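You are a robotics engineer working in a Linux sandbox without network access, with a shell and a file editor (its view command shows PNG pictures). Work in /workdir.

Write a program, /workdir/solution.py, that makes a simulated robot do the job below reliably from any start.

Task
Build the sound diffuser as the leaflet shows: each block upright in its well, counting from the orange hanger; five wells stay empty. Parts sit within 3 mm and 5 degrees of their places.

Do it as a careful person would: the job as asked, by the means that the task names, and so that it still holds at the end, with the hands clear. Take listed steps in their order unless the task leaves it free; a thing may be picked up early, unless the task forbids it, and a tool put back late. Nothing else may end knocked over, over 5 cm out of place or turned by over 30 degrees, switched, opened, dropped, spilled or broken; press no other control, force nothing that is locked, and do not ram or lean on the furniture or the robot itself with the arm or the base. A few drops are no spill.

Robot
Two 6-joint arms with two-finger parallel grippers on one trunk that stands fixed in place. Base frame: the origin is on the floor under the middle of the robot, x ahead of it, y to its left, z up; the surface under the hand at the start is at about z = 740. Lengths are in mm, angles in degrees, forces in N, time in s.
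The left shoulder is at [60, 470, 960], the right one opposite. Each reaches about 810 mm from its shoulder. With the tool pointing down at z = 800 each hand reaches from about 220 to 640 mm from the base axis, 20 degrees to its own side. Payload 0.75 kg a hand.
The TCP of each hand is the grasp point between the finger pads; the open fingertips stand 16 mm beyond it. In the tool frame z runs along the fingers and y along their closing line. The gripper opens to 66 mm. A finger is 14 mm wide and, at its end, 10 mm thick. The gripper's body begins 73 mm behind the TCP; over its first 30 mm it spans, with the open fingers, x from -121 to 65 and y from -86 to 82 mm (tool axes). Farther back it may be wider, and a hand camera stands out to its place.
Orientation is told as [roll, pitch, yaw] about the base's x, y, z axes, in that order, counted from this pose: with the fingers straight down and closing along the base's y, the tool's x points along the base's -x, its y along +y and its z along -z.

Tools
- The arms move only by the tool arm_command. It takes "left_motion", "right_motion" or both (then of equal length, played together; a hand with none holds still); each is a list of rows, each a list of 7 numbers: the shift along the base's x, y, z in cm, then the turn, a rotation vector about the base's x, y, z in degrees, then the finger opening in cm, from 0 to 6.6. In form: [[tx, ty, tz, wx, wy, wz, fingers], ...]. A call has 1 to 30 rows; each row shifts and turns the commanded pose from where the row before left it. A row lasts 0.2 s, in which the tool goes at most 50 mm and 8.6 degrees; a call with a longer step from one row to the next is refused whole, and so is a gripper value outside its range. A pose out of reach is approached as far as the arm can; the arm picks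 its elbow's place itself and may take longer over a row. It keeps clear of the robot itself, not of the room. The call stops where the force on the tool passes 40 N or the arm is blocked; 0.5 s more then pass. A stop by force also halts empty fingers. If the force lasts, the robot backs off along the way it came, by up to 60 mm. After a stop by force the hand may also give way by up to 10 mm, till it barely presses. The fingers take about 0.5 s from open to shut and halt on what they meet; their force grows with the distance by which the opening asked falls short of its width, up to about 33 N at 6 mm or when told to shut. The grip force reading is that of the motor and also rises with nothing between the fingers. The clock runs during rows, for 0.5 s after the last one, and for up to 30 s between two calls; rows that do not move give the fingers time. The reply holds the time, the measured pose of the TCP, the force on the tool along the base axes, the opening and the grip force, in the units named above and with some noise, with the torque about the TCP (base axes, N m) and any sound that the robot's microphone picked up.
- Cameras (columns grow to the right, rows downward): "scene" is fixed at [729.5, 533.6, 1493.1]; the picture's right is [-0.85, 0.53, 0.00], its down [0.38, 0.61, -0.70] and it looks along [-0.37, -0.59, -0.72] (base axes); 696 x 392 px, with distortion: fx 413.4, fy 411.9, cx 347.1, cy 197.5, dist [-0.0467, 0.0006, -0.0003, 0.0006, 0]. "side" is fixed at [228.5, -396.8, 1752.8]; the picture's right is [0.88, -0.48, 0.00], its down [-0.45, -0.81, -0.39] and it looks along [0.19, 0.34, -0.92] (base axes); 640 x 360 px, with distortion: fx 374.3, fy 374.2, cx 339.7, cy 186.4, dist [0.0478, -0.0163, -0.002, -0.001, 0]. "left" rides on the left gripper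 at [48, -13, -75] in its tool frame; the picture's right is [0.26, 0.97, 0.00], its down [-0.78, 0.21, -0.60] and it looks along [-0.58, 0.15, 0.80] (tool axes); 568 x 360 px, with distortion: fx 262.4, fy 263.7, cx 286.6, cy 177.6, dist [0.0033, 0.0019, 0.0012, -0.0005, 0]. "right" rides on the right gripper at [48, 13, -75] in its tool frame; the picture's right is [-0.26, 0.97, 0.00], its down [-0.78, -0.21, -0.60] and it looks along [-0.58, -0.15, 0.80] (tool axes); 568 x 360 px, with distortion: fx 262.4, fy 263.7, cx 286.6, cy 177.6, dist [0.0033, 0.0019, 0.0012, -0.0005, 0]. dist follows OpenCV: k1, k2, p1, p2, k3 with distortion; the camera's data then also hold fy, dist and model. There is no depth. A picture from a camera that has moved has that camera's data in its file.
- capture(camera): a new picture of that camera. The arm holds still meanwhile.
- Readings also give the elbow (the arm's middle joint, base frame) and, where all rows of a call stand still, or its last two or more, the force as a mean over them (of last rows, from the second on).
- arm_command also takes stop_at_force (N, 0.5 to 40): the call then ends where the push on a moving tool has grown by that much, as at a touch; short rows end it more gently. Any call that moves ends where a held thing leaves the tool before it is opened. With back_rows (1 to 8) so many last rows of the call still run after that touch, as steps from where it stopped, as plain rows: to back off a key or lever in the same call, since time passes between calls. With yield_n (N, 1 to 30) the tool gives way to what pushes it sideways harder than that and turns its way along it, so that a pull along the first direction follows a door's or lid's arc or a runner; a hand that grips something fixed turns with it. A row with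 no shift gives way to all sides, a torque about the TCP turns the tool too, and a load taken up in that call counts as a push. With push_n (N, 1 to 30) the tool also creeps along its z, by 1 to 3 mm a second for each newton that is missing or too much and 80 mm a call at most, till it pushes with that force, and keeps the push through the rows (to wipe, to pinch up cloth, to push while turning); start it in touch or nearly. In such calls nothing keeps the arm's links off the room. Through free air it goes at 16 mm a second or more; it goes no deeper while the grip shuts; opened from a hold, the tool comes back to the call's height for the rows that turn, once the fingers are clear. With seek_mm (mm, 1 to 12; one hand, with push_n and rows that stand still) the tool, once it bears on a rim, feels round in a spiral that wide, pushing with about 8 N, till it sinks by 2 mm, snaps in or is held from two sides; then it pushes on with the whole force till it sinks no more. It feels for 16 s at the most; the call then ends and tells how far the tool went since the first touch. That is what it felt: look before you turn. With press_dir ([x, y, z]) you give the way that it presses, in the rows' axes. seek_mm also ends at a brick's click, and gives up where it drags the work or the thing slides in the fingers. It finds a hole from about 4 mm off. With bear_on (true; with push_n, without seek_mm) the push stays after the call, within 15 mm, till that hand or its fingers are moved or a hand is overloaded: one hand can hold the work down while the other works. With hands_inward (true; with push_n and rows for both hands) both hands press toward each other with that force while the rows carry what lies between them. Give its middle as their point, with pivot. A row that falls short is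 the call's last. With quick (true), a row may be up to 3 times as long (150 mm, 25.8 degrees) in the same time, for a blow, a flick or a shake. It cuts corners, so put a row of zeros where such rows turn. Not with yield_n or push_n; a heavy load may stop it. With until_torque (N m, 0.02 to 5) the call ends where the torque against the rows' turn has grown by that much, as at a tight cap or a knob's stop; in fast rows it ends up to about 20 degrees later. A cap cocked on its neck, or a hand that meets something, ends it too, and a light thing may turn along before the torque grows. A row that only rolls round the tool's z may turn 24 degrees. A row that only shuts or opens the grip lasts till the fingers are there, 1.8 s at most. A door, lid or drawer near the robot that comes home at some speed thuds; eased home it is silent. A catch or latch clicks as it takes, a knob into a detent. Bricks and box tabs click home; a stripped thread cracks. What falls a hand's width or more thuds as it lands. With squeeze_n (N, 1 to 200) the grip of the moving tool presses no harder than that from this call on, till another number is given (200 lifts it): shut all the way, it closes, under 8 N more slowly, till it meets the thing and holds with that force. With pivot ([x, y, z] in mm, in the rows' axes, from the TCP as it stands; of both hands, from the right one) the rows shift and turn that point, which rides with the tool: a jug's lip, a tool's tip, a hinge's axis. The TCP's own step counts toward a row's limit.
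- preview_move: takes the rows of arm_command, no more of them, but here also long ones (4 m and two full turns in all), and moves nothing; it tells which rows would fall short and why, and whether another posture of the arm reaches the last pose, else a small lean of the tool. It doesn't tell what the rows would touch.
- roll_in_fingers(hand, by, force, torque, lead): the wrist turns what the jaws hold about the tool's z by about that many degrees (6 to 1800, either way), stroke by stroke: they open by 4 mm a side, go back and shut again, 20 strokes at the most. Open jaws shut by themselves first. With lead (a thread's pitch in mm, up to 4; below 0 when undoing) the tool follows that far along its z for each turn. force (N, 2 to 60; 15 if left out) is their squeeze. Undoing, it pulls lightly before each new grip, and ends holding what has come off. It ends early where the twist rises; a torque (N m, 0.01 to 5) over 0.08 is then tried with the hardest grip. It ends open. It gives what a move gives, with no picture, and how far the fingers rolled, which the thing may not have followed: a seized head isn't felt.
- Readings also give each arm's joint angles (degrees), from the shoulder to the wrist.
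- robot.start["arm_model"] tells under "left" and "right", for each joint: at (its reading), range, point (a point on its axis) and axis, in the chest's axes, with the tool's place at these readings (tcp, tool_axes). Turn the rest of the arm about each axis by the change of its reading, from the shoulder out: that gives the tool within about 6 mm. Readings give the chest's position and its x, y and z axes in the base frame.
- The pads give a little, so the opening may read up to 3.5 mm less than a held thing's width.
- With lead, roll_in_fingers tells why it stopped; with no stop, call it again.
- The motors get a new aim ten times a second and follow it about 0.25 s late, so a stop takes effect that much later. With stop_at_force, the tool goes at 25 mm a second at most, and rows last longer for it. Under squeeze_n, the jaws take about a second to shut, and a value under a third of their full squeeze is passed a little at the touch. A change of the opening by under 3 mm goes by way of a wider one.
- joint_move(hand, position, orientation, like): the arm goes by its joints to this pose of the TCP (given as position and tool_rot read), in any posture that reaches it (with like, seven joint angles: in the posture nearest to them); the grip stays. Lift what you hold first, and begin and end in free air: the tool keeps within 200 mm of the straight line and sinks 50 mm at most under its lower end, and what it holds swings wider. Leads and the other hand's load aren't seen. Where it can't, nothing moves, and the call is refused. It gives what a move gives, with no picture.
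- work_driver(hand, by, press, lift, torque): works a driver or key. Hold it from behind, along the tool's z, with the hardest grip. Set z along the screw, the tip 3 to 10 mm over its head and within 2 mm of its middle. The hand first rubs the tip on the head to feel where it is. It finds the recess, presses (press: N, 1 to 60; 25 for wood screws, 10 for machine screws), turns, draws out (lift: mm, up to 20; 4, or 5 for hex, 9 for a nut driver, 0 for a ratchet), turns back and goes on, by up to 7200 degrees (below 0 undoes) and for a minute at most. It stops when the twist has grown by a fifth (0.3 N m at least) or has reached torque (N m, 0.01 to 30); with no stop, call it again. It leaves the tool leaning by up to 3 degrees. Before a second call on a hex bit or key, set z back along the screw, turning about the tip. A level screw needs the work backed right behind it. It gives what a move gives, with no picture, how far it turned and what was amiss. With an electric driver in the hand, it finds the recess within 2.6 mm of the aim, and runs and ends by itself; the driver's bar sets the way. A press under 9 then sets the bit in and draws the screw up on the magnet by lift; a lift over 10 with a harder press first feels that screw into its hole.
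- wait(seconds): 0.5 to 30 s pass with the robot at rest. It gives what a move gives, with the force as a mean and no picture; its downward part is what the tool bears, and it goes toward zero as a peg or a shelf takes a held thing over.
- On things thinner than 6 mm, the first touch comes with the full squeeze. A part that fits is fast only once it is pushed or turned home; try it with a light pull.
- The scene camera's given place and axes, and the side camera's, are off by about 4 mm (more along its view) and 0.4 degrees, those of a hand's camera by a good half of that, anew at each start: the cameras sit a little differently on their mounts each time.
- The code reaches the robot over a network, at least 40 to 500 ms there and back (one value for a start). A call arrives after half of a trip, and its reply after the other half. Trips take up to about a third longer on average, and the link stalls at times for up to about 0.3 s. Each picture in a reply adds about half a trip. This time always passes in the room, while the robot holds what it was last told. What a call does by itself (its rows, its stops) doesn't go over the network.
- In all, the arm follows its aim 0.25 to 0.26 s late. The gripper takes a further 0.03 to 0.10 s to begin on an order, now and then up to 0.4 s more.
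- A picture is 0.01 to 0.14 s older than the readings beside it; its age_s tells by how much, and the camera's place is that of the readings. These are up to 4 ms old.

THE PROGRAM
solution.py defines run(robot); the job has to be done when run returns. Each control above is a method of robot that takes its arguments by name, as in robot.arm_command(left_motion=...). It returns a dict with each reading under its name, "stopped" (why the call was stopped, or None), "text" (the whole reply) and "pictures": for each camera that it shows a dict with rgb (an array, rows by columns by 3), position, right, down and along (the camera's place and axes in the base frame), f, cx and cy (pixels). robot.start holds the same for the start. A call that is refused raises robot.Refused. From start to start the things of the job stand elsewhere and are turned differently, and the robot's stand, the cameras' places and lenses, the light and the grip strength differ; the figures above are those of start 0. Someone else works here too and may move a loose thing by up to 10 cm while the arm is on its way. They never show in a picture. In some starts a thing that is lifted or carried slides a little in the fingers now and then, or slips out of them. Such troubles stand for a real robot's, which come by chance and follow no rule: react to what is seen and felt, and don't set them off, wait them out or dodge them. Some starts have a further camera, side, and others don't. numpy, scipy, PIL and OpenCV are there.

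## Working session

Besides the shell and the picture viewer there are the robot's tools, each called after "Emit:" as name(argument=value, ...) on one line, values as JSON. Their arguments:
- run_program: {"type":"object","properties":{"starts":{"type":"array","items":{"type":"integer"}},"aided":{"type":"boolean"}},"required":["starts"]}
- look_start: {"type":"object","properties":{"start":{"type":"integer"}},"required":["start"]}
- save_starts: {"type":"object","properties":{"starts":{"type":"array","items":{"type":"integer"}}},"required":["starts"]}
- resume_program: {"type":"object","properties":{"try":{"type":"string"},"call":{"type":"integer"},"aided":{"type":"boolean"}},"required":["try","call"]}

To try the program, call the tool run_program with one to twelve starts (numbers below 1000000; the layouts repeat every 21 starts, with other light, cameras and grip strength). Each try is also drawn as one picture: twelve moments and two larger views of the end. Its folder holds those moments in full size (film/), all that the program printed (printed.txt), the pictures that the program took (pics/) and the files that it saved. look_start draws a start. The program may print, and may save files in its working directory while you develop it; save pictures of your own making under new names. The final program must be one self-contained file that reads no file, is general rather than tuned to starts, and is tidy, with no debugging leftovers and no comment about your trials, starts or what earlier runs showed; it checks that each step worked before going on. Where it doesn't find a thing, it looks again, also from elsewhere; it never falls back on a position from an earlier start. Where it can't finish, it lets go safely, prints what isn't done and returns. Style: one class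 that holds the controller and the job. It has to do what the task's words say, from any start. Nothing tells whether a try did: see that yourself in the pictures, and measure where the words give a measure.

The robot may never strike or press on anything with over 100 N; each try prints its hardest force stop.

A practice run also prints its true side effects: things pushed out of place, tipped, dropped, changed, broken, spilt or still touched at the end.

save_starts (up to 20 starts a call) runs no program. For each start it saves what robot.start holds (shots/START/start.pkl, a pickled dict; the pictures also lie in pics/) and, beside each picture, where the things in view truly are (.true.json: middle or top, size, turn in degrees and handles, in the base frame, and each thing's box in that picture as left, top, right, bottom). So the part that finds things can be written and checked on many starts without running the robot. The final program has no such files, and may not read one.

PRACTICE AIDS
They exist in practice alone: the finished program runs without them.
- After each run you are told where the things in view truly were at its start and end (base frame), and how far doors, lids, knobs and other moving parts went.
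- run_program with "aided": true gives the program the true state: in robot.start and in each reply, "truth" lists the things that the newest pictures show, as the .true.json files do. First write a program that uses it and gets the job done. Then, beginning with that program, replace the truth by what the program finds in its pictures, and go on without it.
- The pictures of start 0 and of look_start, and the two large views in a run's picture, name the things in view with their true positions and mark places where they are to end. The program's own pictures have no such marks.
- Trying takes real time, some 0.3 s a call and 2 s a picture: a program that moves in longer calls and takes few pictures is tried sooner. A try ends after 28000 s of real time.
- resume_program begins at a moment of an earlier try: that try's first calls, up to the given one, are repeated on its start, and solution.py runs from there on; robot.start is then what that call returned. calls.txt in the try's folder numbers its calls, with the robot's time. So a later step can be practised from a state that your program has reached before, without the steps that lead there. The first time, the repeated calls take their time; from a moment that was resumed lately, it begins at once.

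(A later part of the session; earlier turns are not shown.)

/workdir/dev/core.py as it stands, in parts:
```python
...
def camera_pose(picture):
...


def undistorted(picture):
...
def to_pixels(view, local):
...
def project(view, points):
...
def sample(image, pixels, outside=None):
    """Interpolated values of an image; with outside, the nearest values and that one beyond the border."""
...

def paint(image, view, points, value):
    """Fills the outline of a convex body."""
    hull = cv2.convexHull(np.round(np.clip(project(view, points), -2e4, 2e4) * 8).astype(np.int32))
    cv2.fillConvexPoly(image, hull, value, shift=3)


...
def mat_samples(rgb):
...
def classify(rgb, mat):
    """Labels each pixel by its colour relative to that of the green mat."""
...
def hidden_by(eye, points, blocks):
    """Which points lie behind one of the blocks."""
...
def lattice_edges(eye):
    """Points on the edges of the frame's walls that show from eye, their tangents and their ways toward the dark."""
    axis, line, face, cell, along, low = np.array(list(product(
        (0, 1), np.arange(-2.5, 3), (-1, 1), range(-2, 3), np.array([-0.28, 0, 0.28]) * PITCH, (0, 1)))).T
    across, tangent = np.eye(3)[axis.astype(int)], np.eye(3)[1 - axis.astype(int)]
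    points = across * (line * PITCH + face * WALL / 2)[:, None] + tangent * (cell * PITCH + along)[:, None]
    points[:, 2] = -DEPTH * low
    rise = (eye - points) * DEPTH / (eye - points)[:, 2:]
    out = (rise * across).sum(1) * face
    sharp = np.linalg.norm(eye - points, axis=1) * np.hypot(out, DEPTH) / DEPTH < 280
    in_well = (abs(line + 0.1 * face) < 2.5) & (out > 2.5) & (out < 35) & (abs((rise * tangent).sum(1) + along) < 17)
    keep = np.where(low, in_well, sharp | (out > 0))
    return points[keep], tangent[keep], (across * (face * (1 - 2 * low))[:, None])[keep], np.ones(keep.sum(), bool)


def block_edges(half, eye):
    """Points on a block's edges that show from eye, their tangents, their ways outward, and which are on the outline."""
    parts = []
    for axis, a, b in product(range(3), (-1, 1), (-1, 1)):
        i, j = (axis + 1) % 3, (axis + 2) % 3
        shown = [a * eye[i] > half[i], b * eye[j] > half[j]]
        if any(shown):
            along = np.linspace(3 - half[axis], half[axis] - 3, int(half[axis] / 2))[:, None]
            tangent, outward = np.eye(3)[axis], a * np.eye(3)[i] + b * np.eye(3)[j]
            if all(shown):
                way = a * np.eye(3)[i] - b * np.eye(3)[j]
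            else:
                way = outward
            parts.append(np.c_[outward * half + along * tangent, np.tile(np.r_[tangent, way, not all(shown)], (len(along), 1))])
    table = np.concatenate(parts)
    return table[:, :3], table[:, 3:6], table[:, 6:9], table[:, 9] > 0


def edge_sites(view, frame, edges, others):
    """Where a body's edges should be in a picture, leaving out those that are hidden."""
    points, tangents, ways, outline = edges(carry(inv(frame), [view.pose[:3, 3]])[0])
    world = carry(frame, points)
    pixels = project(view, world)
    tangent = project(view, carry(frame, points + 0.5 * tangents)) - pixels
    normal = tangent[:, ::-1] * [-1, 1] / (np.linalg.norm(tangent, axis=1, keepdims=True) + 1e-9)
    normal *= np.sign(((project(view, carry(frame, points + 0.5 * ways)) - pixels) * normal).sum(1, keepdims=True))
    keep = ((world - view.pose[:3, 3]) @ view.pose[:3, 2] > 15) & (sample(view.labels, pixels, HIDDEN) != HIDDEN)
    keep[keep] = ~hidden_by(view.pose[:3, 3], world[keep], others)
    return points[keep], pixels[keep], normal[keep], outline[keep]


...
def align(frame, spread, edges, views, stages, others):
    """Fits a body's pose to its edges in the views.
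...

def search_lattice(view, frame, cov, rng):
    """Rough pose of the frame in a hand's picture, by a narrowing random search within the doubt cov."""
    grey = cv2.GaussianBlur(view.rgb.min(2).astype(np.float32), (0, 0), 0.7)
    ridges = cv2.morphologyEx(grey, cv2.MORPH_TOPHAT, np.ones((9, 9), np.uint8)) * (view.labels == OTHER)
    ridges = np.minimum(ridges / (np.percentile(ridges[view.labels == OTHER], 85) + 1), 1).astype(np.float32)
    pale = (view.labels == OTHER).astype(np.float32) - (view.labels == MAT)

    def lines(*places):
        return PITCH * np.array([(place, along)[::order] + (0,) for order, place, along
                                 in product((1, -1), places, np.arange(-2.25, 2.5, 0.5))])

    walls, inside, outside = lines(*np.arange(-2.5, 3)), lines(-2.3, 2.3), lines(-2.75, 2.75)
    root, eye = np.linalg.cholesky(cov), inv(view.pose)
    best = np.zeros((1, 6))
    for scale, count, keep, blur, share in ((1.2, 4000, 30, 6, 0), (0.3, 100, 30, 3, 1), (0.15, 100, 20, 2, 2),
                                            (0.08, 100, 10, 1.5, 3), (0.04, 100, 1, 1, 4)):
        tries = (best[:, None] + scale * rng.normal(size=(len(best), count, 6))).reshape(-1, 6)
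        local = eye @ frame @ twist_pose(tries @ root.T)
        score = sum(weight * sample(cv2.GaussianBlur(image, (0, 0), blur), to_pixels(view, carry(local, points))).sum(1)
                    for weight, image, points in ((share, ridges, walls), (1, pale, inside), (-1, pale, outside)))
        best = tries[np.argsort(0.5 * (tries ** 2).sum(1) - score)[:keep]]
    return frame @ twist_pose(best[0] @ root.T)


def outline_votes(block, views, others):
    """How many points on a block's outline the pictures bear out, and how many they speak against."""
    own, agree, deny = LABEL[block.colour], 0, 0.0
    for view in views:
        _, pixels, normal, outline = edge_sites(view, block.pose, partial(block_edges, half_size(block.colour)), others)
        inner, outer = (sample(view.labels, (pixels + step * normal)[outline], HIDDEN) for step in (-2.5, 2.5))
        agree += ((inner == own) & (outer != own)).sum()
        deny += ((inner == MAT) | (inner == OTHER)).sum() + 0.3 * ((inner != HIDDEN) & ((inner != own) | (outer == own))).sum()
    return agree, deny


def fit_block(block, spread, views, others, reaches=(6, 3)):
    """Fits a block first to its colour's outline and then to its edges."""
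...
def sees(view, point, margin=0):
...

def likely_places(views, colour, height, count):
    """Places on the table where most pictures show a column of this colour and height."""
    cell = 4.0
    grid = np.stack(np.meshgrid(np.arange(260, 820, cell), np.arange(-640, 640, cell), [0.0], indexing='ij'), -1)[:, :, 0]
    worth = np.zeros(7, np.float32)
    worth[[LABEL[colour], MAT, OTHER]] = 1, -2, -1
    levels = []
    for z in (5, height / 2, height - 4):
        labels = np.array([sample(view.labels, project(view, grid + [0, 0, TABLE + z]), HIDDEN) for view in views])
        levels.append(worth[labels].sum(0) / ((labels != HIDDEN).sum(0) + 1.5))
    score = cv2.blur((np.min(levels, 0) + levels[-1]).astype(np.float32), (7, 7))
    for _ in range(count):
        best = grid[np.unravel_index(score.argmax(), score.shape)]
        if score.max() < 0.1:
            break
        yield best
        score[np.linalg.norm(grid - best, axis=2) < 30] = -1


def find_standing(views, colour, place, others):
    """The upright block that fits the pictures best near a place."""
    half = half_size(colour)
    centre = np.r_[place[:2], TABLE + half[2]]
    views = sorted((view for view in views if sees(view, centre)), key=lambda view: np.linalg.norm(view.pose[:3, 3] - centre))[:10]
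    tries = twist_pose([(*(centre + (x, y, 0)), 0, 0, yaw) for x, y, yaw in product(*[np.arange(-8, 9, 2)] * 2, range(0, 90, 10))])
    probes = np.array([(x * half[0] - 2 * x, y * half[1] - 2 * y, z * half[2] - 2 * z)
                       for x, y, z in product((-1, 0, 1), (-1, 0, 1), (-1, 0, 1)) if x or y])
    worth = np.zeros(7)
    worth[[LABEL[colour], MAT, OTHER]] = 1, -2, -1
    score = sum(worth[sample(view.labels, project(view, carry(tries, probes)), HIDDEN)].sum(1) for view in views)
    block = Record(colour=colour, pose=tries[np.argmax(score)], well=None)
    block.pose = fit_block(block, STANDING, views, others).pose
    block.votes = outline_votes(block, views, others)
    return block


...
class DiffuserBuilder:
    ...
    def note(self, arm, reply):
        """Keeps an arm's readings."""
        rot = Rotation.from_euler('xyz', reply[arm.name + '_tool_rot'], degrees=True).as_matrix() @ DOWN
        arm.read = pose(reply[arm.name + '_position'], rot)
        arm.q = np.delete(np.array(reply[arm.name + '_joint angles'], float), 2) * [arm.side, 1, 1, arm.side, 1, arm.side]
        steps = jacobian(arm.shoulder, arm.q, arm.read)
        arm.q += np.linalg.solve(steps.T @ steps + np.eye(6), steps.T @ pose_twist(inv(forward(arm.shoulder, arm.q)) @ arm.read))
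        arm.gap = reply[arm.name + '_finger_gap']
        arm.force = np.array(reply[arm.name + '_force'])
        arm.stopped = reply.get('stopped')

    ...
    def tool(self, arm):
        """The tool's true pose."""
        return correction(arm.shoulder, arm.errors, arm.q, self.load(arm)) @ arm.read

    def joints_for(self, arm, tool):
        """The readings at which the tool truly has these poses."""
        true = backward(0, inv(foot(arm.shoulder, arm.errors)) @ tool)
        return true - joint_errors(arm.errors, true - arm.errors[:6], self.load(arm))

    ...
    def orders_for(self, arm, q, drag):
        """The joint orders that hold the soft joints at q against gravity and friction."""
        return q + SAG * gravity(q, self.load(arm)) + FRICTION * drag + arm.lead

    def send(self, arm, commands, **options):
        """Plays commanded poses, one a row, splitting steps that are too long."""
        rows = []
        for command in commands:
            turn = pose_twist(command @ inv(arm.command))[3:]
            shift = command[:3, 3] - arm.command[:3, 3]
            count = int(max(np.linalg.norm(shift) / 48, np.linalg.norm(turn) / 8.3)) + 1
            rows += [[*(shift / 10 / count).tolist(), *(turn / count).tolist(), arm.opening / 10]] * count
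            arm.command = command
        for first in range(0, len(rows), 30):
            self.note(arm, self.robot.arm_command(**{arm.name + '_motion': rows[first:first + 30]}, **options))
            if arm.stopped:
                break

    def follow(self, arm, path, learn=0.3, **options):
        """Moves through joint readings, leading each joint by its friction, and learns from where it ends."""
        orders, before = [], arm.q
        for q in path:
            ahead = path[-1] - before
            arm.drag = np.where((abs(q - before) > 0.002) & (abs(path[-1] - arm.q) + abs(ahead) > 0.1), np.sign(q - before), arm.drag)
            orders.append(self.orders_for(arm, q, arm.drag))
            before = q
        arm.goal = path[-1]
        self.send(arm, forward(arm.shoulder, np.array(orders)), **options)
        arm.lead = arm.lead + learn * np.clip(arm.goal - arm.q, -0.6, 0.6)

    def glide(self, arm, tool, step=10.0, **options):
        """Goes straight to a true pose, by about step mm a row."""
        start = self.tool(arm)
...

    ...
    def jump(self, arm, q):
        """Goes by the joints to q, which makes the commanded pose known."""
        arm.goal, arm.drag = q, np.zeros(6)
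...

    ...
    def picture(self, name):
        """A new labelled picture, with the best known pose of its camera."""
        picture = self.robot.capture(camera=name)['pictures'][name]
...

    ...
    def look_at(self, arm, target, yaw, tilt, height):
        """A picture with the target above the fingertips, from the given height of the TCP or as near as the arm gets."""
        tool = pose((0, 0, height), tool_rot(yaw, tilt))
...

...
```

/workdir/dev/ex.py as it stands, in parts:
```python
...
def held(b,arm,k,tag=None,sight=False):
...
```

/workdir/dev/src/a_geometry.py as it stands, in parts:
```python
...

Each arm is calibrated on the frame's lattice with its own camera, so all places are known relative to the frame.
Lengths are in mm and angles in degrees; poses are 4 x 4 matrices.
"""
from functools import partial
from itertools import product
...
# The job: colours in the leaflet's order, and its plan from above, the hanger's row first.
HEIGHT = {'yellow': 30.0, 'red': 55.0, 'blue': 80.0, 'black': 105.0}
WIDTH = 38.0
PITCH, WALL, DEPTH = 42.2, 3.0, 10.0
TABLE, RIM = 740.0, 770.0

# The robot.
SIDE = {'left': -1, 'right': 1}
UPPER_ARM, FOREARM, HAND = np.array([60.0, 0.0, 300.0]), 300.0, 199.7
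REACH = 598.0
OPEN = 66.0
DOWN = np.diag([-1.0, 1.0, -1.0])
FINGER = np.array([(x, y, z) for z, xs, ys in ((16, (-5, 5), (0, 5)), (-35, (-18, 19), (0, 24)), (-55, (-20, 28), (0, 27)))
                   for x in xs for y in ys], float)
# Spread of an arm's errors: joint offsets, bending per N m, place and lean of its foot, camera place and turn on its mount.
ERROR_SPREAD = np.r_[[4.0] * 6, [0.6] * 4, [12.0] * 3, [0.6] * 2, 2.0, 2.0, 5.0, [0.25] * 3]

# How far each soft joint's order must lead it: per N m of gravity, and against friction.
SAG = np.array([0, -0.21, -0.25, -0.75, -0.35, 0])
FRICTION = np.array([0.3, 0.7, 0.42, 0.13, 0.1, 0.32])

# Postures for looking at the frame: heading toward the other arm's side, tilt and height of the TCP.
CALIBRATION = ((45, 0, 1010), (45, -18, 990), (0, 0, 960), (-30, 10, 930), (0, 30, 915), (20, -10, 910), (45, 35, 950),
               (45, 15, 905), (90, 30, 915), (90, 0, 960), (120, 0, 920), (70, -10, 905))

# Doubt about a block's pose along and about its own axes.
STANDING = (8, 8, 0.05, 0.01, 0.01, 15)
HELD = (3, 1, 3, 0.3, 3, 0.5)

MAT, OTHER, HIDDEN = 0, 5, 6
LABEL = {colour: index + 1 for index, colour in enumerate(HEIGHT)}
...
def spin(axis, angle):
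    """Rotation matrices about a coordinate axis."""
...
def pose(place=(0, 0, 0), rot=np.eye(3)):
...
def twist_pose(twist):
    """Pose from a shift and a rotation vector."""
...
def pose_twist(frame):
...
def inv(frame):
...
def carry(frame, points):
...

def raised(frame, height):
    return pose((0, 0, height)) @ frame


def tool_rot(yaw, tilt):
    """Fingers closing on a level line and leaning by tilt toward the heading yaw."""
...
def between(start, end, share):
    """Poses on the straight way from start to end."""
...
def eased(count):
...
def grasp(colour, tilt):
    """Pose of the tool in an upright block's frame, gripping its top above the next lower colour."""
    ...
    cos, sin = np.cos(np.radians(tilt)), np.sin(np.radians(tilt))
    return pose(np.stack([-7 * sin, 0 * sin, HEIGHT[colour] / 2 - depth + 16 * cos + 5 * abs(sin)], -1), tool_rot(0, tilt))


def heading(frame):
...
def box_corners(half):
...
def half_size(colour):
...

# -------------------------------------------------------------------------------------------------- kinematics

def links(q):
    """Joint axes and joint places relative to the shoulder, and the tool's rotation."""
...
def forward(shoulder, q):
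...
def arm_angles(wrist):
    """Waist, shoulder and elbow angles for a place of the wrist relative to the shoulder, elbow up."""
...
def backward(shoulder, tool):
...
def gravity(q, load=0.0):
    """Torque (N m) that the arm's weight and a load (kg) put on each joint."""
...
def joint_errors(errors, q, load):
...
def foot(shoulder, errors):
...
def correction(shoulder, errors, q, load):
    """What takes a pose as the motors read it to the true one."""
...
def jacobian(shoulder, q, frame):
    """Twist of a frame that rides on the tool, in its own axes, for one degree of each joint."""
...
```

```bash
cd /workdir/dev; cp -r src src_ctx2; python - <<'E'
import re
p='src/a_geometry.py'; s=open(p).read()
s=s.replace('''HEIGHT = {'yellow': 30.0, 'red': 55.0, 'blue': 80.0, 'black': 105.0}
WIDTH = 38.0
PITCH, WALL, DEPTH = 42.2, 3.0, 10.0
TABLE, RIM = 740.0, 770.0
''','''HEIGHT = {'yellow': 30.0, 'red': 55.0, 'blue': 80.0, 'black': 105.0}
PLAN = (('blue', None, 'red', 'black', 'yellow'),
        ('yellow', 'black', 'blue', None, 'red'),
        ('black', 'red', None, 'yellow', 'blue'),
        (None, 'blue', 'yellow', 'red', 'black'),
        ('red', 'yellow', 'black', 'blue', None))
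WELLS = {colour: [(row, line.index(colour)) for row, line in enumerate(PLAN)] for colour in HEIGHT}
WIDTH, ROUNDING = 38.0, 2.0
PITCH, WALL, DEPTH = 42.2, 3.0, 10.0
TABLE, RIM = 740.0, 770.0
FRAME_HALF = np.array([2.5 * PITCH + WALL / 2, 2.5 * PITCH + WALL / 2, (RIM - TABLE) / 2])

# Hands and their loads travel above this height.
FLOOR = 880.0

# A block enters its well lowest corner first: how it leans, how far back from the well's corner it starts, how deep it dips.
LEAN, SET_BACK, DIP = 4.0, 2.0, 1.8
CORNERS = tuple(product((-1, 1), repeat=2))

# The map of the table.
CELL = 4.0
GRID = np.stack(np.meshgrid(np.arange(200, 1000, CELL), np.arange(-700, 700, CELL), [TABLE], indexing='ij'), -1)[:, :, 0]
''')
s=s.replace('''OPEN = 66.0
''','''OPEN, AJAR, SHUT = 66.0, 54.0, 28.0
''')
s=s.replace('''FINGER = np.array([(x, y, z) for z, xs, ys in ((16, (-5, 5), (0, 5)), (-35, (-18, 19), (0, 24)), (-55, (-20, 28), (0, 27)))
                   for x in xs for y in ys], float)
''','''FINGER = np.array([(x, y, z) for z, xs, ys in ((16, (-5, 5), (0, 5)), (-35, (-18, 19), (0, 24)), (-55, (-20, 28), (0, 27)))
                   for x in xs for y in ys], float)
# For keeping clear: sections through a finger (z, x from, x to, thickness), and boxes round the rail, two cameras and the wrist.
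FINGER_SECTIONS = ((16, -7, 7, 10), (0, -10, 10, 14), (-17, -14, 15, 19), (-35, -19, 20, 24), (-73, -24, 32, 28))
HAND_BOXES = (((-28, 28), (-89, 89), (-106, -70)), ((25, 68), (-31, 31), (-106, -69)),
              ((-124, -25), (-30, 30), (-160, -88)), ((-40, 40), (-48, 48), (-240, -100)))
''')
s=s.replace('''# Doubt about''','''# Looks over the table: ahead of the frame, toward the arm's own side, heading toward the other side, tilt.
SURVEY = ((-150, 50, 15, 5), (-130, 130, 80, -5), (-150, 280, 0, 0), (-110, 330, -55, 0), (40, 300, -45, 0), (170, 330, 0, 0),
          (20, 250, 40, -10), (180, 130, 20, 5))

# Looks at the frame past a held block: heading, tilt and how far to the side of the picture the frame lies.
GLANCES = ((-10, 0, 0.62), (20, 0, 0.62), (90, 0, -0.62), (-35, 5, 0.62), (60, -10, -0.62))

# Grips that the planner weighs, and what it charges for setting a block down on the way or moving another one aside.
TILTS = np.r_[-50:-20:10, -20:71:5].astype(float)
RELAY_COST, BLOCKER_COST = 2.0, 2.6

# Doubt about''')
s=s.replace("HELD = (3, 1, 3, 0.3, 3, 0.5)","GRIPPED = (2, 2, 0.1, 0.2, 0.05, 0.5)\nHELD = (3, 0.3, 3, 0.2, 3, 0.3)")
s=s.replace('''def raised(frame, height):
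    return pose((0, 0, height)) @ frame
''','''def raised(frame, height):
    return pose(np.multiply.outer(height, (0, 0, 1))) @ frame
''')
s=s.replace("16 * cos + 5 * abs(sin)","16 * cos + 6 * abs(sin)")
s=s.replace('''

# -------------------------------------------------------------------------------------------------- kinematics''','''

def corners_of(block):
    return carry(block.pose, box_corners(half_size(block.colour)))


def in_well(well, colour, quarter=0, corner=(0, 0), back=0.0, depth=DEPTH, lean=0.0):
    """Pose of a block on the frame, leaning over one lower corner that lies back from its place and depth under the rim."""
    toward = np.r_[corner, 0]
    tip = np.r_[(2 - np.array(well)) * PITCH, -depth] + toward * (WIDTH / 2 - back)
    return (twist_pose(np.r_[tip, -lean * toward[1], lean * toward[0], 0])
            @ pose((0, 0, HEIGHT[colour] / 2) - toward * WIDTH / 2, spin(2, 90 * np.asarray(quarter))))


def hand_parts(opening):
    """The corners of convex bodies that enclose the hand, in the tool's frame."""
    rings = [[(x, opening / 2 + y, z) for x in xs for y in (0, thick)] for z, *xs, thick in FINGER_SECTIONS]
    finger = np.array([lower + upper for lower, upper in zip(rings, rings[1:])])
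    return np.concatenate([finger, finger * [1, -1, 1], [list(product(*box)) for box in HAND_BOXES]])


def box_gaps(tools, parts, boxes, halves):
    """Gap between the hand at each of its poses and each box, at least."""
    local = inv(boxes) @ tools[:, None]
    gaps = np.full(local.shape[:2], 99.0)
    near = np.linalg.norm(local[..., :3, 3] - 80 * local[..., :3, 2], axis=-1) < 190 + np.linalg.norm(halves, axis=1)
    local, half = local[near], halves[near.nonzero()[1], None]
    points = carry(local, parts.swapaxes(0, 1).reshape(-1, 3)).reshape(len(local), 8, len(parts), 3)
    centre, extent = inv(local)[:, None, :3, 3], half @ abs(local[:, :3, :3])
    gaps[near] = np.max([points.min(1) - half, -half - points.max(1),
                         parts.min(1) - centre - extent, centre - extent - parts.max(1)], axis=(0, 3)).min(1)
    return gaps


# -------------------------------------------------------------------------------------------------- kinematics''')
open(p,'w').write(s)

p='src/b_vision.py'; s=open(p).read()
a=s.index('def block_edges'); b=s.index('def edge_sites')
s=s[:a]+'''def block_edges(half, eye):
    """Points on a block's rounded edges that show from eye, their tangents, their ways outward, and which are on the outline."""
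    parts = []
    for axis, a, b in product(range(3), (-1, 1), (-1, 1)):
        tangent, first, second = np.roll(np.eye(3), -axis, 0) * [[1], [a], [b]]
        centre = (first + second) * (half - ROUNDING)
        shown = [(eye - centre) @ face > ROUNDING for face in (first, second)]
        if any(shown):
            bulge = first + second if all(shown) else np.cross(tangent, eye - centre)
            bulge = bulge / np.linalg.norm(bulge) * np.sign(bulge @ (first + second))
            along = np.linspace(3 - half[axis], half[axis] - 3, int(half[axis] / 1.5))[:, None]
            common = np.r_[tangent, first - second if all(shown) else bulge, not all(shown)]
            parts.append(np.c_[centre + ROUNDING * bulge + along * tangent, np.tile(common, (len(along), 1))])
    table = np.concatenate(parts)
    return table[:, :3], table[:, 3:6], table[:, 6:9], table[:, 9] > 0


'''+s[b:]
s=s.replace("in_well = (abs","floor_shows = (abs").replace("np.where(low, in_well,","np.where(low, floor_shows,")
s=s.replace('''def paint(''','''def on_map(layer, points):
    return sample(layer.astype(np.float32), ((points[..., :2] - GRID[0, 0, :2]) / CELL)[..., ::-1])


def disc(radius):
    return cv2.getStructuringElement(cv2.MORPH_ELLIPSE, (2 * int(radius / CELL) + 1,) * 2)


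def paint(''')
a=s.index('def likely_places'); b=s.index('def find_standing')
s=s[:a]+'''def likely_places(views, colour, height, allowed, count):
    """Places on the map where most pictures show a column of this colour and height."""
    worth = np.zeros(7, np.float32)
    worth[[LABEL[colour], MAT, OTHER]] = 1, -2, -1
    levels = []
    for z in (5, height / 2, height - 4):
        labels = np.array([sample(view.labels, project(view, GRID[allowed] + [0, 0, z]), HIDDEN) for view in views])
        levels.append(worth[labels].sum(0) / ((labels != HIDDEN).sum(0) + 1.5))
    score = np.zeros(allowed.shape, np.float32)
    score[allowed] = np.min(levels, 0) + levels[-1]
    score = cv2.blur(score, (7, 7))
    for _ in range(count):
        best = GRID[np.unravel_index(score.argmax(), score.shape)]
        if score.max() < 0.1:
            break
        yield best
        score[np.linalg.norm(GRID - best, axis=2) < 30] = -1


def nearest_views(views, point):
    return sorted((view for view in views if sees(view, point)), key=lambda view: np.linalg.norm(view.pose[:3, 3] - point))[:10]


'''+s[b:]
s=s.replace("    views = sorted((view for view in views if sees(view, centre)), key=lambda view: np.linalg.norm(view.pose[:3, 3] - centre))[:10]\n","    views = nearest_views(views, centre)\n")
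s=s.replace('''def outline_votes(block, views, others):
    """How many points on a block's outline the pictures bear out, and how many they speak against."""
    own, agree, deny = LABEL[block.colour], 0, 0.0
    for view in views:
''','''def outline_votes(block, views, others):
    """How many points on a block's outline the pictures bear out, and how many they speak against."""
    own, agree, deny = LABEL[block.colour], 0, 0.0
    for view in views:
''')
# frame search with placed blocks
a=s.index('def search_lattice'); b=s.index('def outline_votes')
s=s[:a]+'''def lattice_lines(*places):
    return PITCH * np.array([(place, along)[::order] + (0,) for order, place, along
                             in product((1, -1), places, np.arange(-2.25, 2.5, 0.5))])


def search_lattice(view, frame, cov, blocks, rng):
    """Rough pose of the frame and the blocks in it in a hand's picture, by a narrowing random search within the doubt cov."""
    grey = cv2.GaussianBlur(view.rgb.min(2).astype(np.float32), (0, 0), 0.7)
    ridges = cv2.morphologyEx(grey, cv2.MORPH_TOPHAT, np.ones((9, 9), np.uint8)) * (view.labels == OTHER)
    ridges = np.minimum(ridges / (np.percentile(ridges[view.labels == OTHER], 85) + 1), 1).astype(np.float32)
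    pale = (view.labels == OTHER).astype(np.float32) - (view.labels == MAT)
    cues = [(ridges, lattice_lines(*np.arange(-2.5, 3))), (pale, lattice_lines(-2.3, 2.3)), (-pale, lattice_lines(-2.75, 2.75))]
    cues = [(image, points[~hidden_by(view.pose[:3, 3], carry(frame, points), blocks)]) for image, points in cues]
    for block in blocks:
        top = carry(inv(frame) @ block.pose, box_corners((13, 13, HEIGHT[block.colour] / 2))[1::2])
        cues.append((2 * (view.labels == LABEL[block.colour]).astype(np.float32), top))
    root, eye = np.linalg.cholesky(cov), inv(view.pose)
    best = np.zeros((1, 6))
    for scale, count, keep, blur, share in ((1.2, 4000, 30, 6, 0), (0.3, 100, 30, 3, 1), (0.15, 100, 20, 2, 2),
                                            (0.08, 100, 10, 1.5, 3), (0.04, 100, 3, 1, 4), (0.015, 100, 1, 1, 4)):
        tries = (best[:, None] + scale * rng.normal(size=(len(best), count, 6))).reshape(-1, 6)
        local = eye @ frame @ twist_pose(tries @ root.T)
        scores = [sample(cv2.GaussianBlur(image, (0, 0), blur), to_pixels(view, carry(local, points))).sum(1) for image, points in cues]
        best = tries[np.argsort(0.5 * (tries ** 2).sum(1) - share * scores[0] - sum(scores[1:]))[:keep]]
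    return frame @ twist_pose(best[0] @ root.T)


def fit_lattice(view, frame, spread, others):
    grey = [view.rgb.mean(2, dtype=np.float32)]
    return align(frame, spread, lattice_edges, [view], [(grey, reach, 15) for reach in (4, 2.5, 1.5, 1.5)], others)


'''+s[b:]
open(p,'w').write(s)
E
cat > src/c_class.py <<'E'


# --------------------------------------------------------------------------------------------------- the robot

class DiffuserBuilder:
    """Controls both arms and does the job. A step that goes wrong raises RuntimeError, and build() recovers from it."""

    def __init__(self, robot):
        self.robot = robot
        self.rng = np.random.default_rng(0)
        self.frame = None
        self.blocks = []
        self.mat = None
        self.ground = np.full(GRID.shape[:2], TABLE)
        self.mat_colours = {name: [mat_samples(picture['rgb'])] for name, picture in robot.start['pictures'].items()}
        self.arms = {}
        for name, side in SIDE.items():
            arm = self.arms[name] = Record(
                name=name, side=side, shoulder=np.array([60.0, -470.0 * side, 960.0]), errors=np.zeros(len(ERROR_SPREAD)),
                error_cov=np.diag(ERROR_SPREAD ** 2), sightings=[], held=None, opening=OPEN, command=None, parked=False,
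                drag=np.zeros(6), lead=np.array([0, 0.35, 0.55, 0, 0, 0]))
            self.note(arm, robot.start)
            arm.mount = inv(arm.read) @ camera_pose(robot.start['pictures'][name])

    # ------------------------------------------------------------------------------------------------ moving

    def note(self, arm, reply):
        """Keeps an arm's readings."""
        rot = Rotation.from_euler('xyz', reply[arm.name + '_tool_rot'], degrees=True).as_matrix() @ DOWN
        arm.read = pose(reply[arm.name + '_position'], rot)
        arm.q = np.delete(np.array(reply[arm.name + '_joint angles'], float), 2) * [arm.side, 1, 1, arm.side, 1, arm.side]
        steps = jacobian(arm.shoulder, arm.q, arm.read)
        arm.q += np.linalg.solve(steps.T @ steps + np.eye(6), steps.T @ pose_twist(inv(forward(arm.shoulder, arm.q)) @ arm.read))
        arm.gap = reply[arm.name + '_finger_gap']
        arm.force = np.array(reply[arm.name + '_force'])  #DBG
        if arm.held is not None:
            arm.held.pose = self.tool(arm) @ arm.grip

    @staticmethod
    def load(arm):
        return 0.0 if arm.held is None else 0.6e-6 * WIDTH ** 2 * HEIGHT[arm.held.colour]

    def tool(self, arm):
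        """The tool's true pose."""
        return correction(arm.shoulder, arm.errors, arm.q, self.load(arm)) @ arm.read

    def joints_for(self, arm, tool):
        """The readings at which the tool truly has these poses."""
        true = backward(0, inv(foot(arm.shoulder, arm.errors)) @ tool)
        return true - joint_errors(arm.errors, true - arm.errors[:6], self.load(arm))

    @staticmethod
    def strain(arm, tool):
        """How awkward these poses are for the arm; infinite where it cannot take them."""
        tool = inv(foot(arm.shoulder, arm.errors)) @ tool
        wrist = tool[..., :3, 3] - tool[..., :3, 2] * HAND
        q, stretch = backward(0, tool) - arm.errors[:6], np.linalg.norm(wrist, axis=-1)
        able = ((stretch < REACH) & (np.hypot(wrist[..., 0], wrist[..., 1]) > 170)
                & (q > [-100, -60, 10, -100, 20, -160]).all(-1) & (q < [100, 70, 150, 100, 118, 160]).all(-1))
        strain = 0.3 * np.maximum((stretch - 560) / 38, 0) ** 2 + 0.5 * np.maximum((abs(q[..., 5]) - 80) / 60, 0) ** 2
        return np.where(able, strain, np.inf)

    def orders_for(self, arm, q):
        """The joint orders that hold the soft joints at q against gravity and friction."""
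        return q + SAG * gravity(q, self.load(arm)) + FRICTION * arm.drag + arm.lead

    def send(self, arm, commands):
        """Plays commanded poses, one a row, splitting steps that are too long."""
        rows, last = [], arm.command
        for command in commands:
            turn = pose_twist(command @ inv(last))[3:]
            shift = command[:3, 3] - last[:3, 3]
            count = int(max(np.linalg.norm(shift) / 48, np.linalg.norm(turn) / 8.3)) + 1
            rows += [[*(shift / 10 / count).tolist(), *(turn / count).tolist(), arm.opening / 10]] * count
            last = command
        arm.command, arm.parked = None, False
        for first in range(0, len(rows), 30):
            reply = self.robot.arm_command(**{arm.name + '_motion': rows[first:first + 30]})
            self.note(arm, reply)
            if reply['stopped']:
                raise RuntimeError(f"the {arm.name} arm stopped: {reply['stopped']}")
        arm.command = last

    def follow(self, arm, start, path, learn):
        """Moves through joint readings, leading each joint by its friction, and learns from where it ends."""
        orders, before = [], start
        for q in path:
            moving = (abs(q - before) > 0.002) & (abs(path[-1] - start) + abs(path[-1] - before) > 0.1)
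            arm.drag = np.where(moving, np.sign(q - before), arm.drag)
            orders.append(self.orders_for(arm, q))
            before = q
        self.send(arm, forward(arm.shoulder, np.array(orders)))
        arm.lead = arm.lead + learn * np.clip(path[-1] - arm.q, -0.6, 0.6)

    def glide(self, arm, tool, step=10.0, learn=0.3, start=None):
        """Goes straight to a true pose, by about step mm a row."""
        start = self.tool(arm) if start is None else start
        twist = pose_twist(inv(start) @ tool)
        count = int(max(np.linalg.norm(twist[:3]) / step, np.linalg.norm(twist[3:]) / 3)) + 3
        path = self.joints_for(arm, between(start, tool, np.r_[0, eased(count)]))
        self.follow(arm, path[0], path[1:], learn)

    def settle(self, arm, tool, point, within, step=10.0, tries=5):
        """Goes straight to a pose and corrects it until a point of the tool's frame is at its place; tells if it is."""
        for attempt in range(tries):
            self.glide(arm, tool, step, learn=0.5 if attempt else 0.3)
            now = self.tool(arm)
            miss = (carry(now, [point]) - carry(tool, [point]))[0]
            trace('   settle', miss, pose_twist(now @ inv(tool))[3:], 'F', arm.force)  #DBG
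            if np.hypot(*miss[:2]) < within and abs(miss[2]) < 1.5 * within and np.linalg.norm(pose_twist(inv(now) @ tool)[3:]) < within:
                return True
            if miss[2] > 5:
                break
        return False

    def set_fingers(self, arm, opening):
        arm.opening = opening
        self.send(arm, [arm.command] * 4)

    def jump(self, arm, q):
        """Goes by the joints to q, which makes the commanded pose known."""
        arm.drag = np.zeros(6)
        command = forward(arm.shoulder, self.orders_for(arm, q))
        turn = Rotation.from_matrix(command[:3, :3] @ DOWN).as_euler('xyz', degrees=True)
        like = np.insert(q * [arm.side, 1, 1, arm.side, 1, arm.side], 2, 0)
        self.note(arm, self.robot.joint_move(hand=arm.name, position=command[:3, 3].tolist(),
                                             orientation=turn.tolist(), like=like.tolist()))
        arm.command = command

    def headroom(self, arm, tools):
        """How far the hand and its load are above the travelling height at these poses."""
        points = hand_parts(OPEN).reshape(-1, 3)
        if arm.held is not None:
            points = np.r_[points, carry(arm.grip, box_corners(half_size(arm.held.colour)))]
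        points = carry(tools, points)
        return (points[..., 2] - np.maximum(on_map(self.ground, points) + 15, FLOOR)).min(-1)

    def above(self, arm, tool):
        return raised(tool, max(0.0, -self.headroom(arm, tool)))

    def travel(self, arm, tool):
        """Rises to the travelling height and swings to a pose there, with the other arm out of the way."""
        for other in self.arms.values():
            if other is not arm and not other.parked:
                self.park(other)
        self.swing(arm, tool)

    def swing(self, arm, tool):
        if self.headroom(arm, self.tool(arm)) < -8:
            self.glide(arm, self.above(arm, self.tool(arm)), step=18)
        ends = np.array([arm.q, self.joints_for(arm, tool)])
        wrists = links(ends)[1][:, 3]
        ends = np.c_[ends[:, 0], np.hypot(wrists[:, 0], wrists[:, 1]), wrists[:, 2], ends[:, 3:]]
        count = int((abs(ends[1] - ends[0]) / [3.2, 32, 32, 5.5, 5.5, 5.5]).max() * 1.3) + 3
        way = ends[0] + eased(count)[:, None] * (ends[1] - ends[0])
        for _ in range(3):
            way[:-1, 1] = np.minimum(way[:-1, 1], np.sqrt(REACH ** 2 - way[:-1, 2] ** 2))
            wrists = np.c_[way[:, 1] * np.cos(np.radians(way[:, 0])), way[:, 1] * np.sin(np.radians(way[:, 0])), way[:, 2]]
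            path = np.c_[arm_angles(wrists), way[:, 3:]]
            tools = correction(arm.shoulder, arm.errors, path, 0.0) @ forward(arm.shoulder, path)
            way[:-1, 2] -= np.minimum(self.headroom(arm, tools)[:-1], 0)
        self.follow(arm, arm.q, path, 0.3)

    def park(self, arm):
        target = pose((300, -440 * arm.side, 1050), tool_rot(0, 0))
        if arm.command is None:
            self.jump(arm, self.joints_for(arm, target))
        else:
            self.swing(arm, target)
        arm.parked = True

    # ------------------------------------------------------------------------------------------------ looking

    def picture(self, name):
        """A new labelled picture, with the best known pose of its camera."""
        picture = self.robot.capture(camera=name)['pictures'][name]
        rgb, lens = undistorted(picture)
        view = Record(name=name, rgb=rgb, lens=lens, read=camera_pose(picture), pose=camera_pose(picture))
        if len(self.mat_colours[name]) < 8:
            self.mat_colours[name].append(mat_samples(rgb))
        view.labels = classify(rgb, np.median(np.concatenate(self.mat_colours[name]), 0))
        if name in self.arms:
            arm = self.arms[name]
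            view.q, view.load = arm.q, self.load(arm)
            view.pose = self.camera(arm, arm.errors, view)
            view.tool = view.pose @ inv(self.mount(arm))
            mask = np.zeros(rgb.shape[:2], np.uint8)
            for side in (-1, 1):
                paint(mask, view, carry(view.tool, (FINGER + [0, arm.gap / 2, 0]) * [1, side, 1]), 1)
            margin = 9 if len(arm.sightings) > 5 else 25
            view.labels[cv2.dilate(mask, np.ones((margin, margin), np.uint8)) > 0] = HIDDEN
        view.labels[:3] = view.labels[-3:] = view.labels[:, :3] = view.labels[:, -3:] = HIDDEN
        keep(self, view)  #DBG
        return view

    @staticmethod
    def mount(arm):
        return arm.mount @ twist_pose(arm.errors[15:])

    @staticmethod
    def camera(arm, errors, view):
        return correction(arm.shoulder, errors, view.q, view.load) @ view.read @ twist_pose(errors[15:])

    def look_at(self, arm, target, yaw, tilt, height, across=0.0):
        """A picture with the target above the fingertips, from the given height of the TCP or as near as the arm gets."""
        tool = self.above(arm, pose((*arm.shoulder[:2], height), tool_rot(yaw, tilt)))
        eye = tool @ self.mount(arm)
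        sight = eye[:3, :3] @ [0, -0.3, 1] + across * tool[:3, 1]
        tool[:2, 3] += target[:2] - eye[:2, 3] - sight[:2] * (target[2] - eye[2, 3]) / sight[2]
        home = arm.shoulder[:2] + [260, 120 * arm.side] + tool[:2, 2] * HAND
        for _ in range(40):
            if np.isfinite(self.strain(arm, tool)) and self.headroom(arm, tool) > -1:
                self.travel(arm, tool)
                return self.picture(arm.name)
            tool[:2, 3] += 0.04 * (home - tool[:2, 3])
        return None

    def sight_frame(self, arm, view):
        """Finds the lattice in a hand's picture and refines the arm's errors with it; tells if it did."""
        nudges = arm.errors + 0.01 * np.eye(len(arm.errors))
        slope = np.array([pose_twist(inv(self.frame) @ self.camera(arm, errors, view) @ inv(view.pose) @ self.frame)
                          for errors in nudges]).T / 0.01
        steps = jacobian(arm.shoulder, view.q, self.frame)
        noise = 0.03 ** 2 * steps @ steps.T + np.diag([0.1] * 3 + [0.02] * 3) ** 2
        doubt = slope @ arm.error_cov @ slope.T + noise
        for attempt in range(4):
            start, spread = self.frame, [2.0] * 3 + [0.7] * 3
            if attempt:
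                start = search_lattice(view, self.frame, 2 * doubt + np.diag([2] * 3 + [0.1] * 3), [], self.rng)
            if attempt or len(arm.sightings) < 6:
                spread = [8.0] * 3 + [4.0] * 3
            fit = fit_lattice(view, start, spread, [])
            miss = pose_twist(inv(self.frame) @ fit.pose)
            if fit.matched > max(50, 0.75 * fit.shown) and miss @ np.linalg.solve(doubt + fit.cov, miss) < 6 ** 2:
                weight = np.linalg.inv(np.linalg.cholesky(fit.cov + noise))
                arm.sightings.append((view.q, view.load, view.read, inv(view.pose) @ fit.pose, weight))
                self.solve_errors(arm)
                return True
        return False

    def solve_errors(self, arm):
        q, load, read, seen, weight = (np.array(column) for column in zip(*arm.sightings))
        views = Record(q=q, load=load, read=read)

        def misses(errors):
            miss = pose_twist(inv(self.frame) @ self.camera(arm, errors, views) @ seen)
            return np.r_[(weight @ miss[..., None]).ravel(), errors / ERROR_SPREAD]

        best = least_squares(misses, arm.errors, x_scale=ERROR_SPREAD, loss='soft_l1' if len(q) > 3 else 'linear',
                             f_scale=2, ftol=1e-4)
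        arm.errors, arm.error_cov = best.x, np.linalg.inv(best.jac.T @ best.jac)

    def calibrate(self, arm):
        """Looks at the empty frame from many postures; returns the views."""
        arm.errors, arm.error_cov, arm.sightings = 0 * arm.errors, np.diag(ERROR_SPREAD ** 2), []
        views = []
        for yaw, tilt, height in CALIBRATION:
            view = self.look_at(arm, self.frame[:3, 3], yaw * arm.side, tilt, height)
            if view is not None:
                self.sight_frame(arm, view)
                views.append(view)
        trace('calibrated', arm.name, len(arm.sightings), len(views), arm.errors)  #DBG
        if len(arm.sightings) < 8:
            raise RuntimeError(f'the {arm.name} camera saw too little of the frame')
        for view in views:
            view.pose = self.camera(arm, arm.errors, view)
        return views

    def find_frame(self):
        """The empty frame's rough pose, from the fixed cameras."""
        for arm in self.arms.values():
            if not arm.parked:
                self.park(arm)
        views = [self.picture(name) for name in self.mat_colours if name not in self.arms]
        return max(map(frame_from_above, views), key=lambda match: match[0])[1]

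    def set_up(self):
        """Finds the frame, calibrates both arms on it and surveys the table."""
        self.frame = self.find_frame()
        views = [view for arm in self.arms.values() for view in self.calibrate(arm)]
        trace('frame', self.frame[:3, 3], heading(self.frame))  #DBG
        self.survey(views)

    def put_frame(self, frame):
        """Takes a new pose of the frame, and of the blocks in it."""
        for block in self.placed():
            block.pose = frame @ inv(self.frame) @ block.pose
        self.frame = frame

    def track_frame(self, view, search):
        """Follows the loose frame, which a touch may shift, in a hand's picture; tells if it showed clearly."""
        before = self.frame
        if search:
            self.put_frame(search_lattice(view, before, np.diag([50, 50, 0.1, 0.01, 0.01, 10]) ** 2, self.placed(), self.rng))
        fit = fit_lattice(view, self.frame, (3, 3, 0.01, 0.001, 0.001, 1.5), self.blocks)
        self.put_frame(fit.pose)
        rim = carry(self.frame, lattice_lines(-2.4, 2.4))
        labels = sample(view.labels, project(view, rim[~hidden_by(view.pose[:3, 3], rim, self.blocks)]), HIDDEN)
        trace('  frame', pose_twist(inv(before) @ fit.pose)[[0, 1, 5]], fit.matched, fit.shown, np.sqrt(np.diag(fit.cov))[[0, 1, 5]], (labels == MAT).sum(), len(labels))  #DBG
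        if fit.matched > max(25, 0.6 * fit.shown) and fit.cov[0, 0] + fit.cov[1, 1] < 0.7 ** 2 and (labels == MAT).sum() < 3:
            return True
        self.put_frame(before)
        return False

    def locate_frame(self, arm):
        """Looks at the frame from one posture after another until it is found."""
        for attempt, (yaw, tilt, across) in enumerate(GLANCES):
            view = self.look_at(arm, self.frame[:3, 3], yaw * arm.side, tilt, 930 if attempt < 2 else 1020, across * arm.side)
            if view is not None:
                if arm.held is not None:
                    self.check_grip(arm, view)
                if self.track_frame(view, search=False) or self.track_frame(view, search=True):
                    return
        raise RuntimeError('the frame is not to be seen')

    def placed(self):
        return [block for block in self.blocks if block.well is not None]

    def others(self, block):
        return [other for other in self.blocks if other is not block]

    def off_frame(self, points):
        """How far outside the frame's walls these points are."""
        return (abs((points - self.frame[:3, 3]) @ self.frame[:3, :2]) - FRAME_HALF[:2]).max(-1)

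    def survey(self, views=()):
        """Looks over the whole table with both hands and finds the blocks anew."""
        views, stray = list(views), 0 if self.mat is None else 30
        for arm in sorted(self.arms.values(), key=lambda arm: arm.parked):
            for ahead, aside, yaw, tilt in SURVEY + stray * self.rng.uniform(-1, 1, (len(SURVEY), 4)) * [1, 1, 0.6, 0.2]:
                target = np.array([self.frame[0, 3] + ahead, self.frame[1, 3] / 2 - arm.side * aside, TABLE])
                views.append(self.look_at(arm, target, yaw * arm.side, tilt, 1030))
        views = [view for view in views if view is not None]
        self.map_table(views)
        self.find_blocks(views)
        trace('survey', [sum(block.colour == colour for block in self.blocks) for colour in HEIGHT])  #DBG
        dump('survey', (self, views))  #DBG

    def map_table(self, views):
        """Maps where the mat is bare, and the slope of the leaflet and whatever else stands on it behind the frame."""
        bare = sum(sample(view.labels, project(view, GRID), HIDDEN) == MAT for view in views) >= 2
        self.mat = bare if self.mat is None else bare | self.mat
        covered = cv2.morphologyEx(np.uint8(~self.mat), cv2.MORPH_OPEN, disc(36)) > 0
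        covered &= (GRID[..., 0] > self.frame[0, 3] + 170) & (self.mat.sum(0) > 20)
        self.ground = TABLE + np.minimum(1.6 * CELL * np.cumsum(covered, 0), 280)

    def find_blocks(self, views):
        """Checks the blocks in the frame and finds those on the table."""
        self.blocks = self.placed()
        allowed = (cv2.dilate(np.uint8(self.mat), disc(40)) > 0) & (self.off_frame(GRID) > 0)
        found = []
        for colour, height in HEIGHT.items():
            wanted = len(self.open_wells(colour))
            found += [find_standing(views, colour, place, self.blocks)
                      for place in likely_places(views, colour, height, allowed, wanted + 3 * (wanted > 0))]
        for block in sorted(found, key=lambda block: 3 * block.votes[1] - block.votes[0]):
            near = nearest_views(views, block.pose[:3, 3])
            block.pose = fit_block(block, STANDING, near, self.blocks).pose
            agree, deny = outline_votes(block, near, self.blocks)
            apart = all(np.linalg.norm(block.pose[:2, 3] - other.pose[:2, 3]) > WIDTH - 4 for other in self.blocks)
            trace('  found', block.colour, block.pose[:2, 3], int(agree), int(deny), apart)  #DBG
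            if apart and agree > max(100, 4 * deny) and sum(other.colour == block.colour for other in self.blocks) < 5:
                self.blocks.append(block)
E
cat > src/d_job.py <<'E'

    # ----------------------------------------------------------------------------------------------- planning

    def open_wells(self, colour):
        filled = [block.well for block in self.placed()]
        return [well for well in WELLS[colour] if well not in filled]

    @staticmethod
    def block_gaps(tools, blocks):
        return box_gaps(tools, hand_parts(AJAR), np.array([block.pose for block in blocks]).reshape(-1, 4, 4),
                        np.array([half_size(block.colour) for block in blocks]).reshape(-1, 3))

    def grip_costs(self, colour, poses, fixed, movable=()):
        """What it costs to grip a block or set it down at these poses, by pose, arm and tilt."""
        tools = poses[:, None] @ grasp(colour, TILTS)
        lift = FLOOR - carry(poses, box_corners(half_size(colour)))[..., 2].min(1)
        costs = np.stack([np.maximum(self.strain(arm, tools), self.strain(arm, raised(tools, lift[:, None])))
                          for arm in self.arms.values()], 1)
        able = np.isfinite(costs).any(1)
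        tools, parts = tools[able], hand_parts(AJAR)
        points = carry(tools, parts.reshape(-1, 3))
        least = np.c_[(points[..., 2] - on_map(self.ground, points)).min(1), self.block_gaps(tools, fixed),
                      box_gaps(tools, parts, raised(self.frame, -FRAME_HALF[2])[None], FRAME_HALF[None])].min(1)
        gaps = self.block_gaps(tools, movable)
        crowding = np.zeros(able.shape)
        crowding[able] = np.where(least > 2.5, 0.3 * np.exp(-abs(least) / 6), np.inf)
        crowding[able] += np.where(gaps > 3, 0.3 * np.exp(-abs(gaps) / 6), BLOCKER_COST).sum(1)
        return costs + crowding[:, None] + 0.2 * (TILTS / 40) ** 2

    def pick_costs(self, block, fixed=()):
        """The ways round in which a block can be taken, and their costs."""
        poses = block.pose @ pose(rot=spin(2, 90.0 * np.arange(4)))
        fixed = [other for other in self.others(block) if other.well is not None or any(other is one for one in fixed)]
        movable = [other for other in self.others(block) if other.well is None]
        return poses, self.grip_costs(block.colour, poses, fixed, movable)

    def well_costs(self, well, colour, fixed, movable=()):
        """What it costs to fill a well, by quarter turn, leading corner, arm and tilt."""
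        upright = self.grip_costs(colour, self.frame @ in_well(well, colour, np.arange(4)), fixed, movable)
        stands = {block.well: HEIGHT[block.colour] - DEPTH for block in fixed}
        costs = []
        for corner in CORNERS:
            tools = (self.frame @ in_well(well, colour, np.arange(4), corner, 0, 0, LEAN))[:, None] @ grasp(colour, TILTS)
            leaning = np.stack([self.strain(arm, tools) for arm in self.arms.values()], 1)
            brushed = sum((stands.get(tuple(np.subtract(well, step)), 0) / 70) ** 3 for step in np.diag(corner))
            costs.append(upright + 0.5 * leaning + brushed)
        return np.stack(costs, 1)

    def next_well(self, colour):
        """The well that the other blocks of its colour would hinder most."""
        wells = self.open_wells(colour)

        def cost_as_last(well):
            fixed = [Record(colour=colour, well=other, pose=self.frame @ in_well(other, colour)) for other in wells if other != well]
            return self.well_costs(well, colour, self.placed() + fixed).min()

        while len(wells) > 1:
            wells.remove(min(wells, key=cost_as_last))
        return wells[0]

    def spot_costs(self, colour, count):
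        """Random bare spots for a block, as poses, and their costs."""
        bare = cv2.erode(cv2.morphologyEx(np.uint8(self.mat), cv2.MORPH_CLOSE, disc(8)), disc(30)) > 0
        places = GRID[bare & (self.off_frame(GRID) > 34) & (self.ground < TABLE + 1) & (abs(GRID[..., 1]) < 520)
                      & (GRID[..., 0] < 720)] + [0, 0, HEIGHT[colour] / 2]
        for block in self.blocks:
            places = places[np.linalg.norm(places[:, :2] - block.pose[:2, 3], axis=1) > 66]
        central = np.exp(-abs(places[:, 1]) / 130)
        places = self.rng.choice(places, count, p=central / central.sum())
        poses = pose(places, spin(2, self.rng.uniform(0, 90, count)))[:, None] @ pose(rot=spin(2, 90.0 * np.arange(4)))
        return poses, self.grip_costs(colour, poses.reshape(-1, 4, 4), self.blocks).reshape(count, 4, len(SIDE), -1)

    def cheapest(self, picks, onward):
        """The best first move, given what it costs to go on from each arm and tilt."""
        block, poses, costs = min(picks, key=lambda pick: (pick[2] + onward).min())
        turn, hand, tilt = np.unravel_index((costs + onward).argmin(), costs.shape)
        return Record(block=block, start=poses[turn], arm=list(self.arms.values())[hand], tilt=TILTS[tilt], grip=(hand, tilt),
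                      cost=(costs + onward).min(), well=None)

    def plan_move(self, colour):
        """The next move toward filling a well: straight into it, to a spot on the way, or of another block out of the way."""
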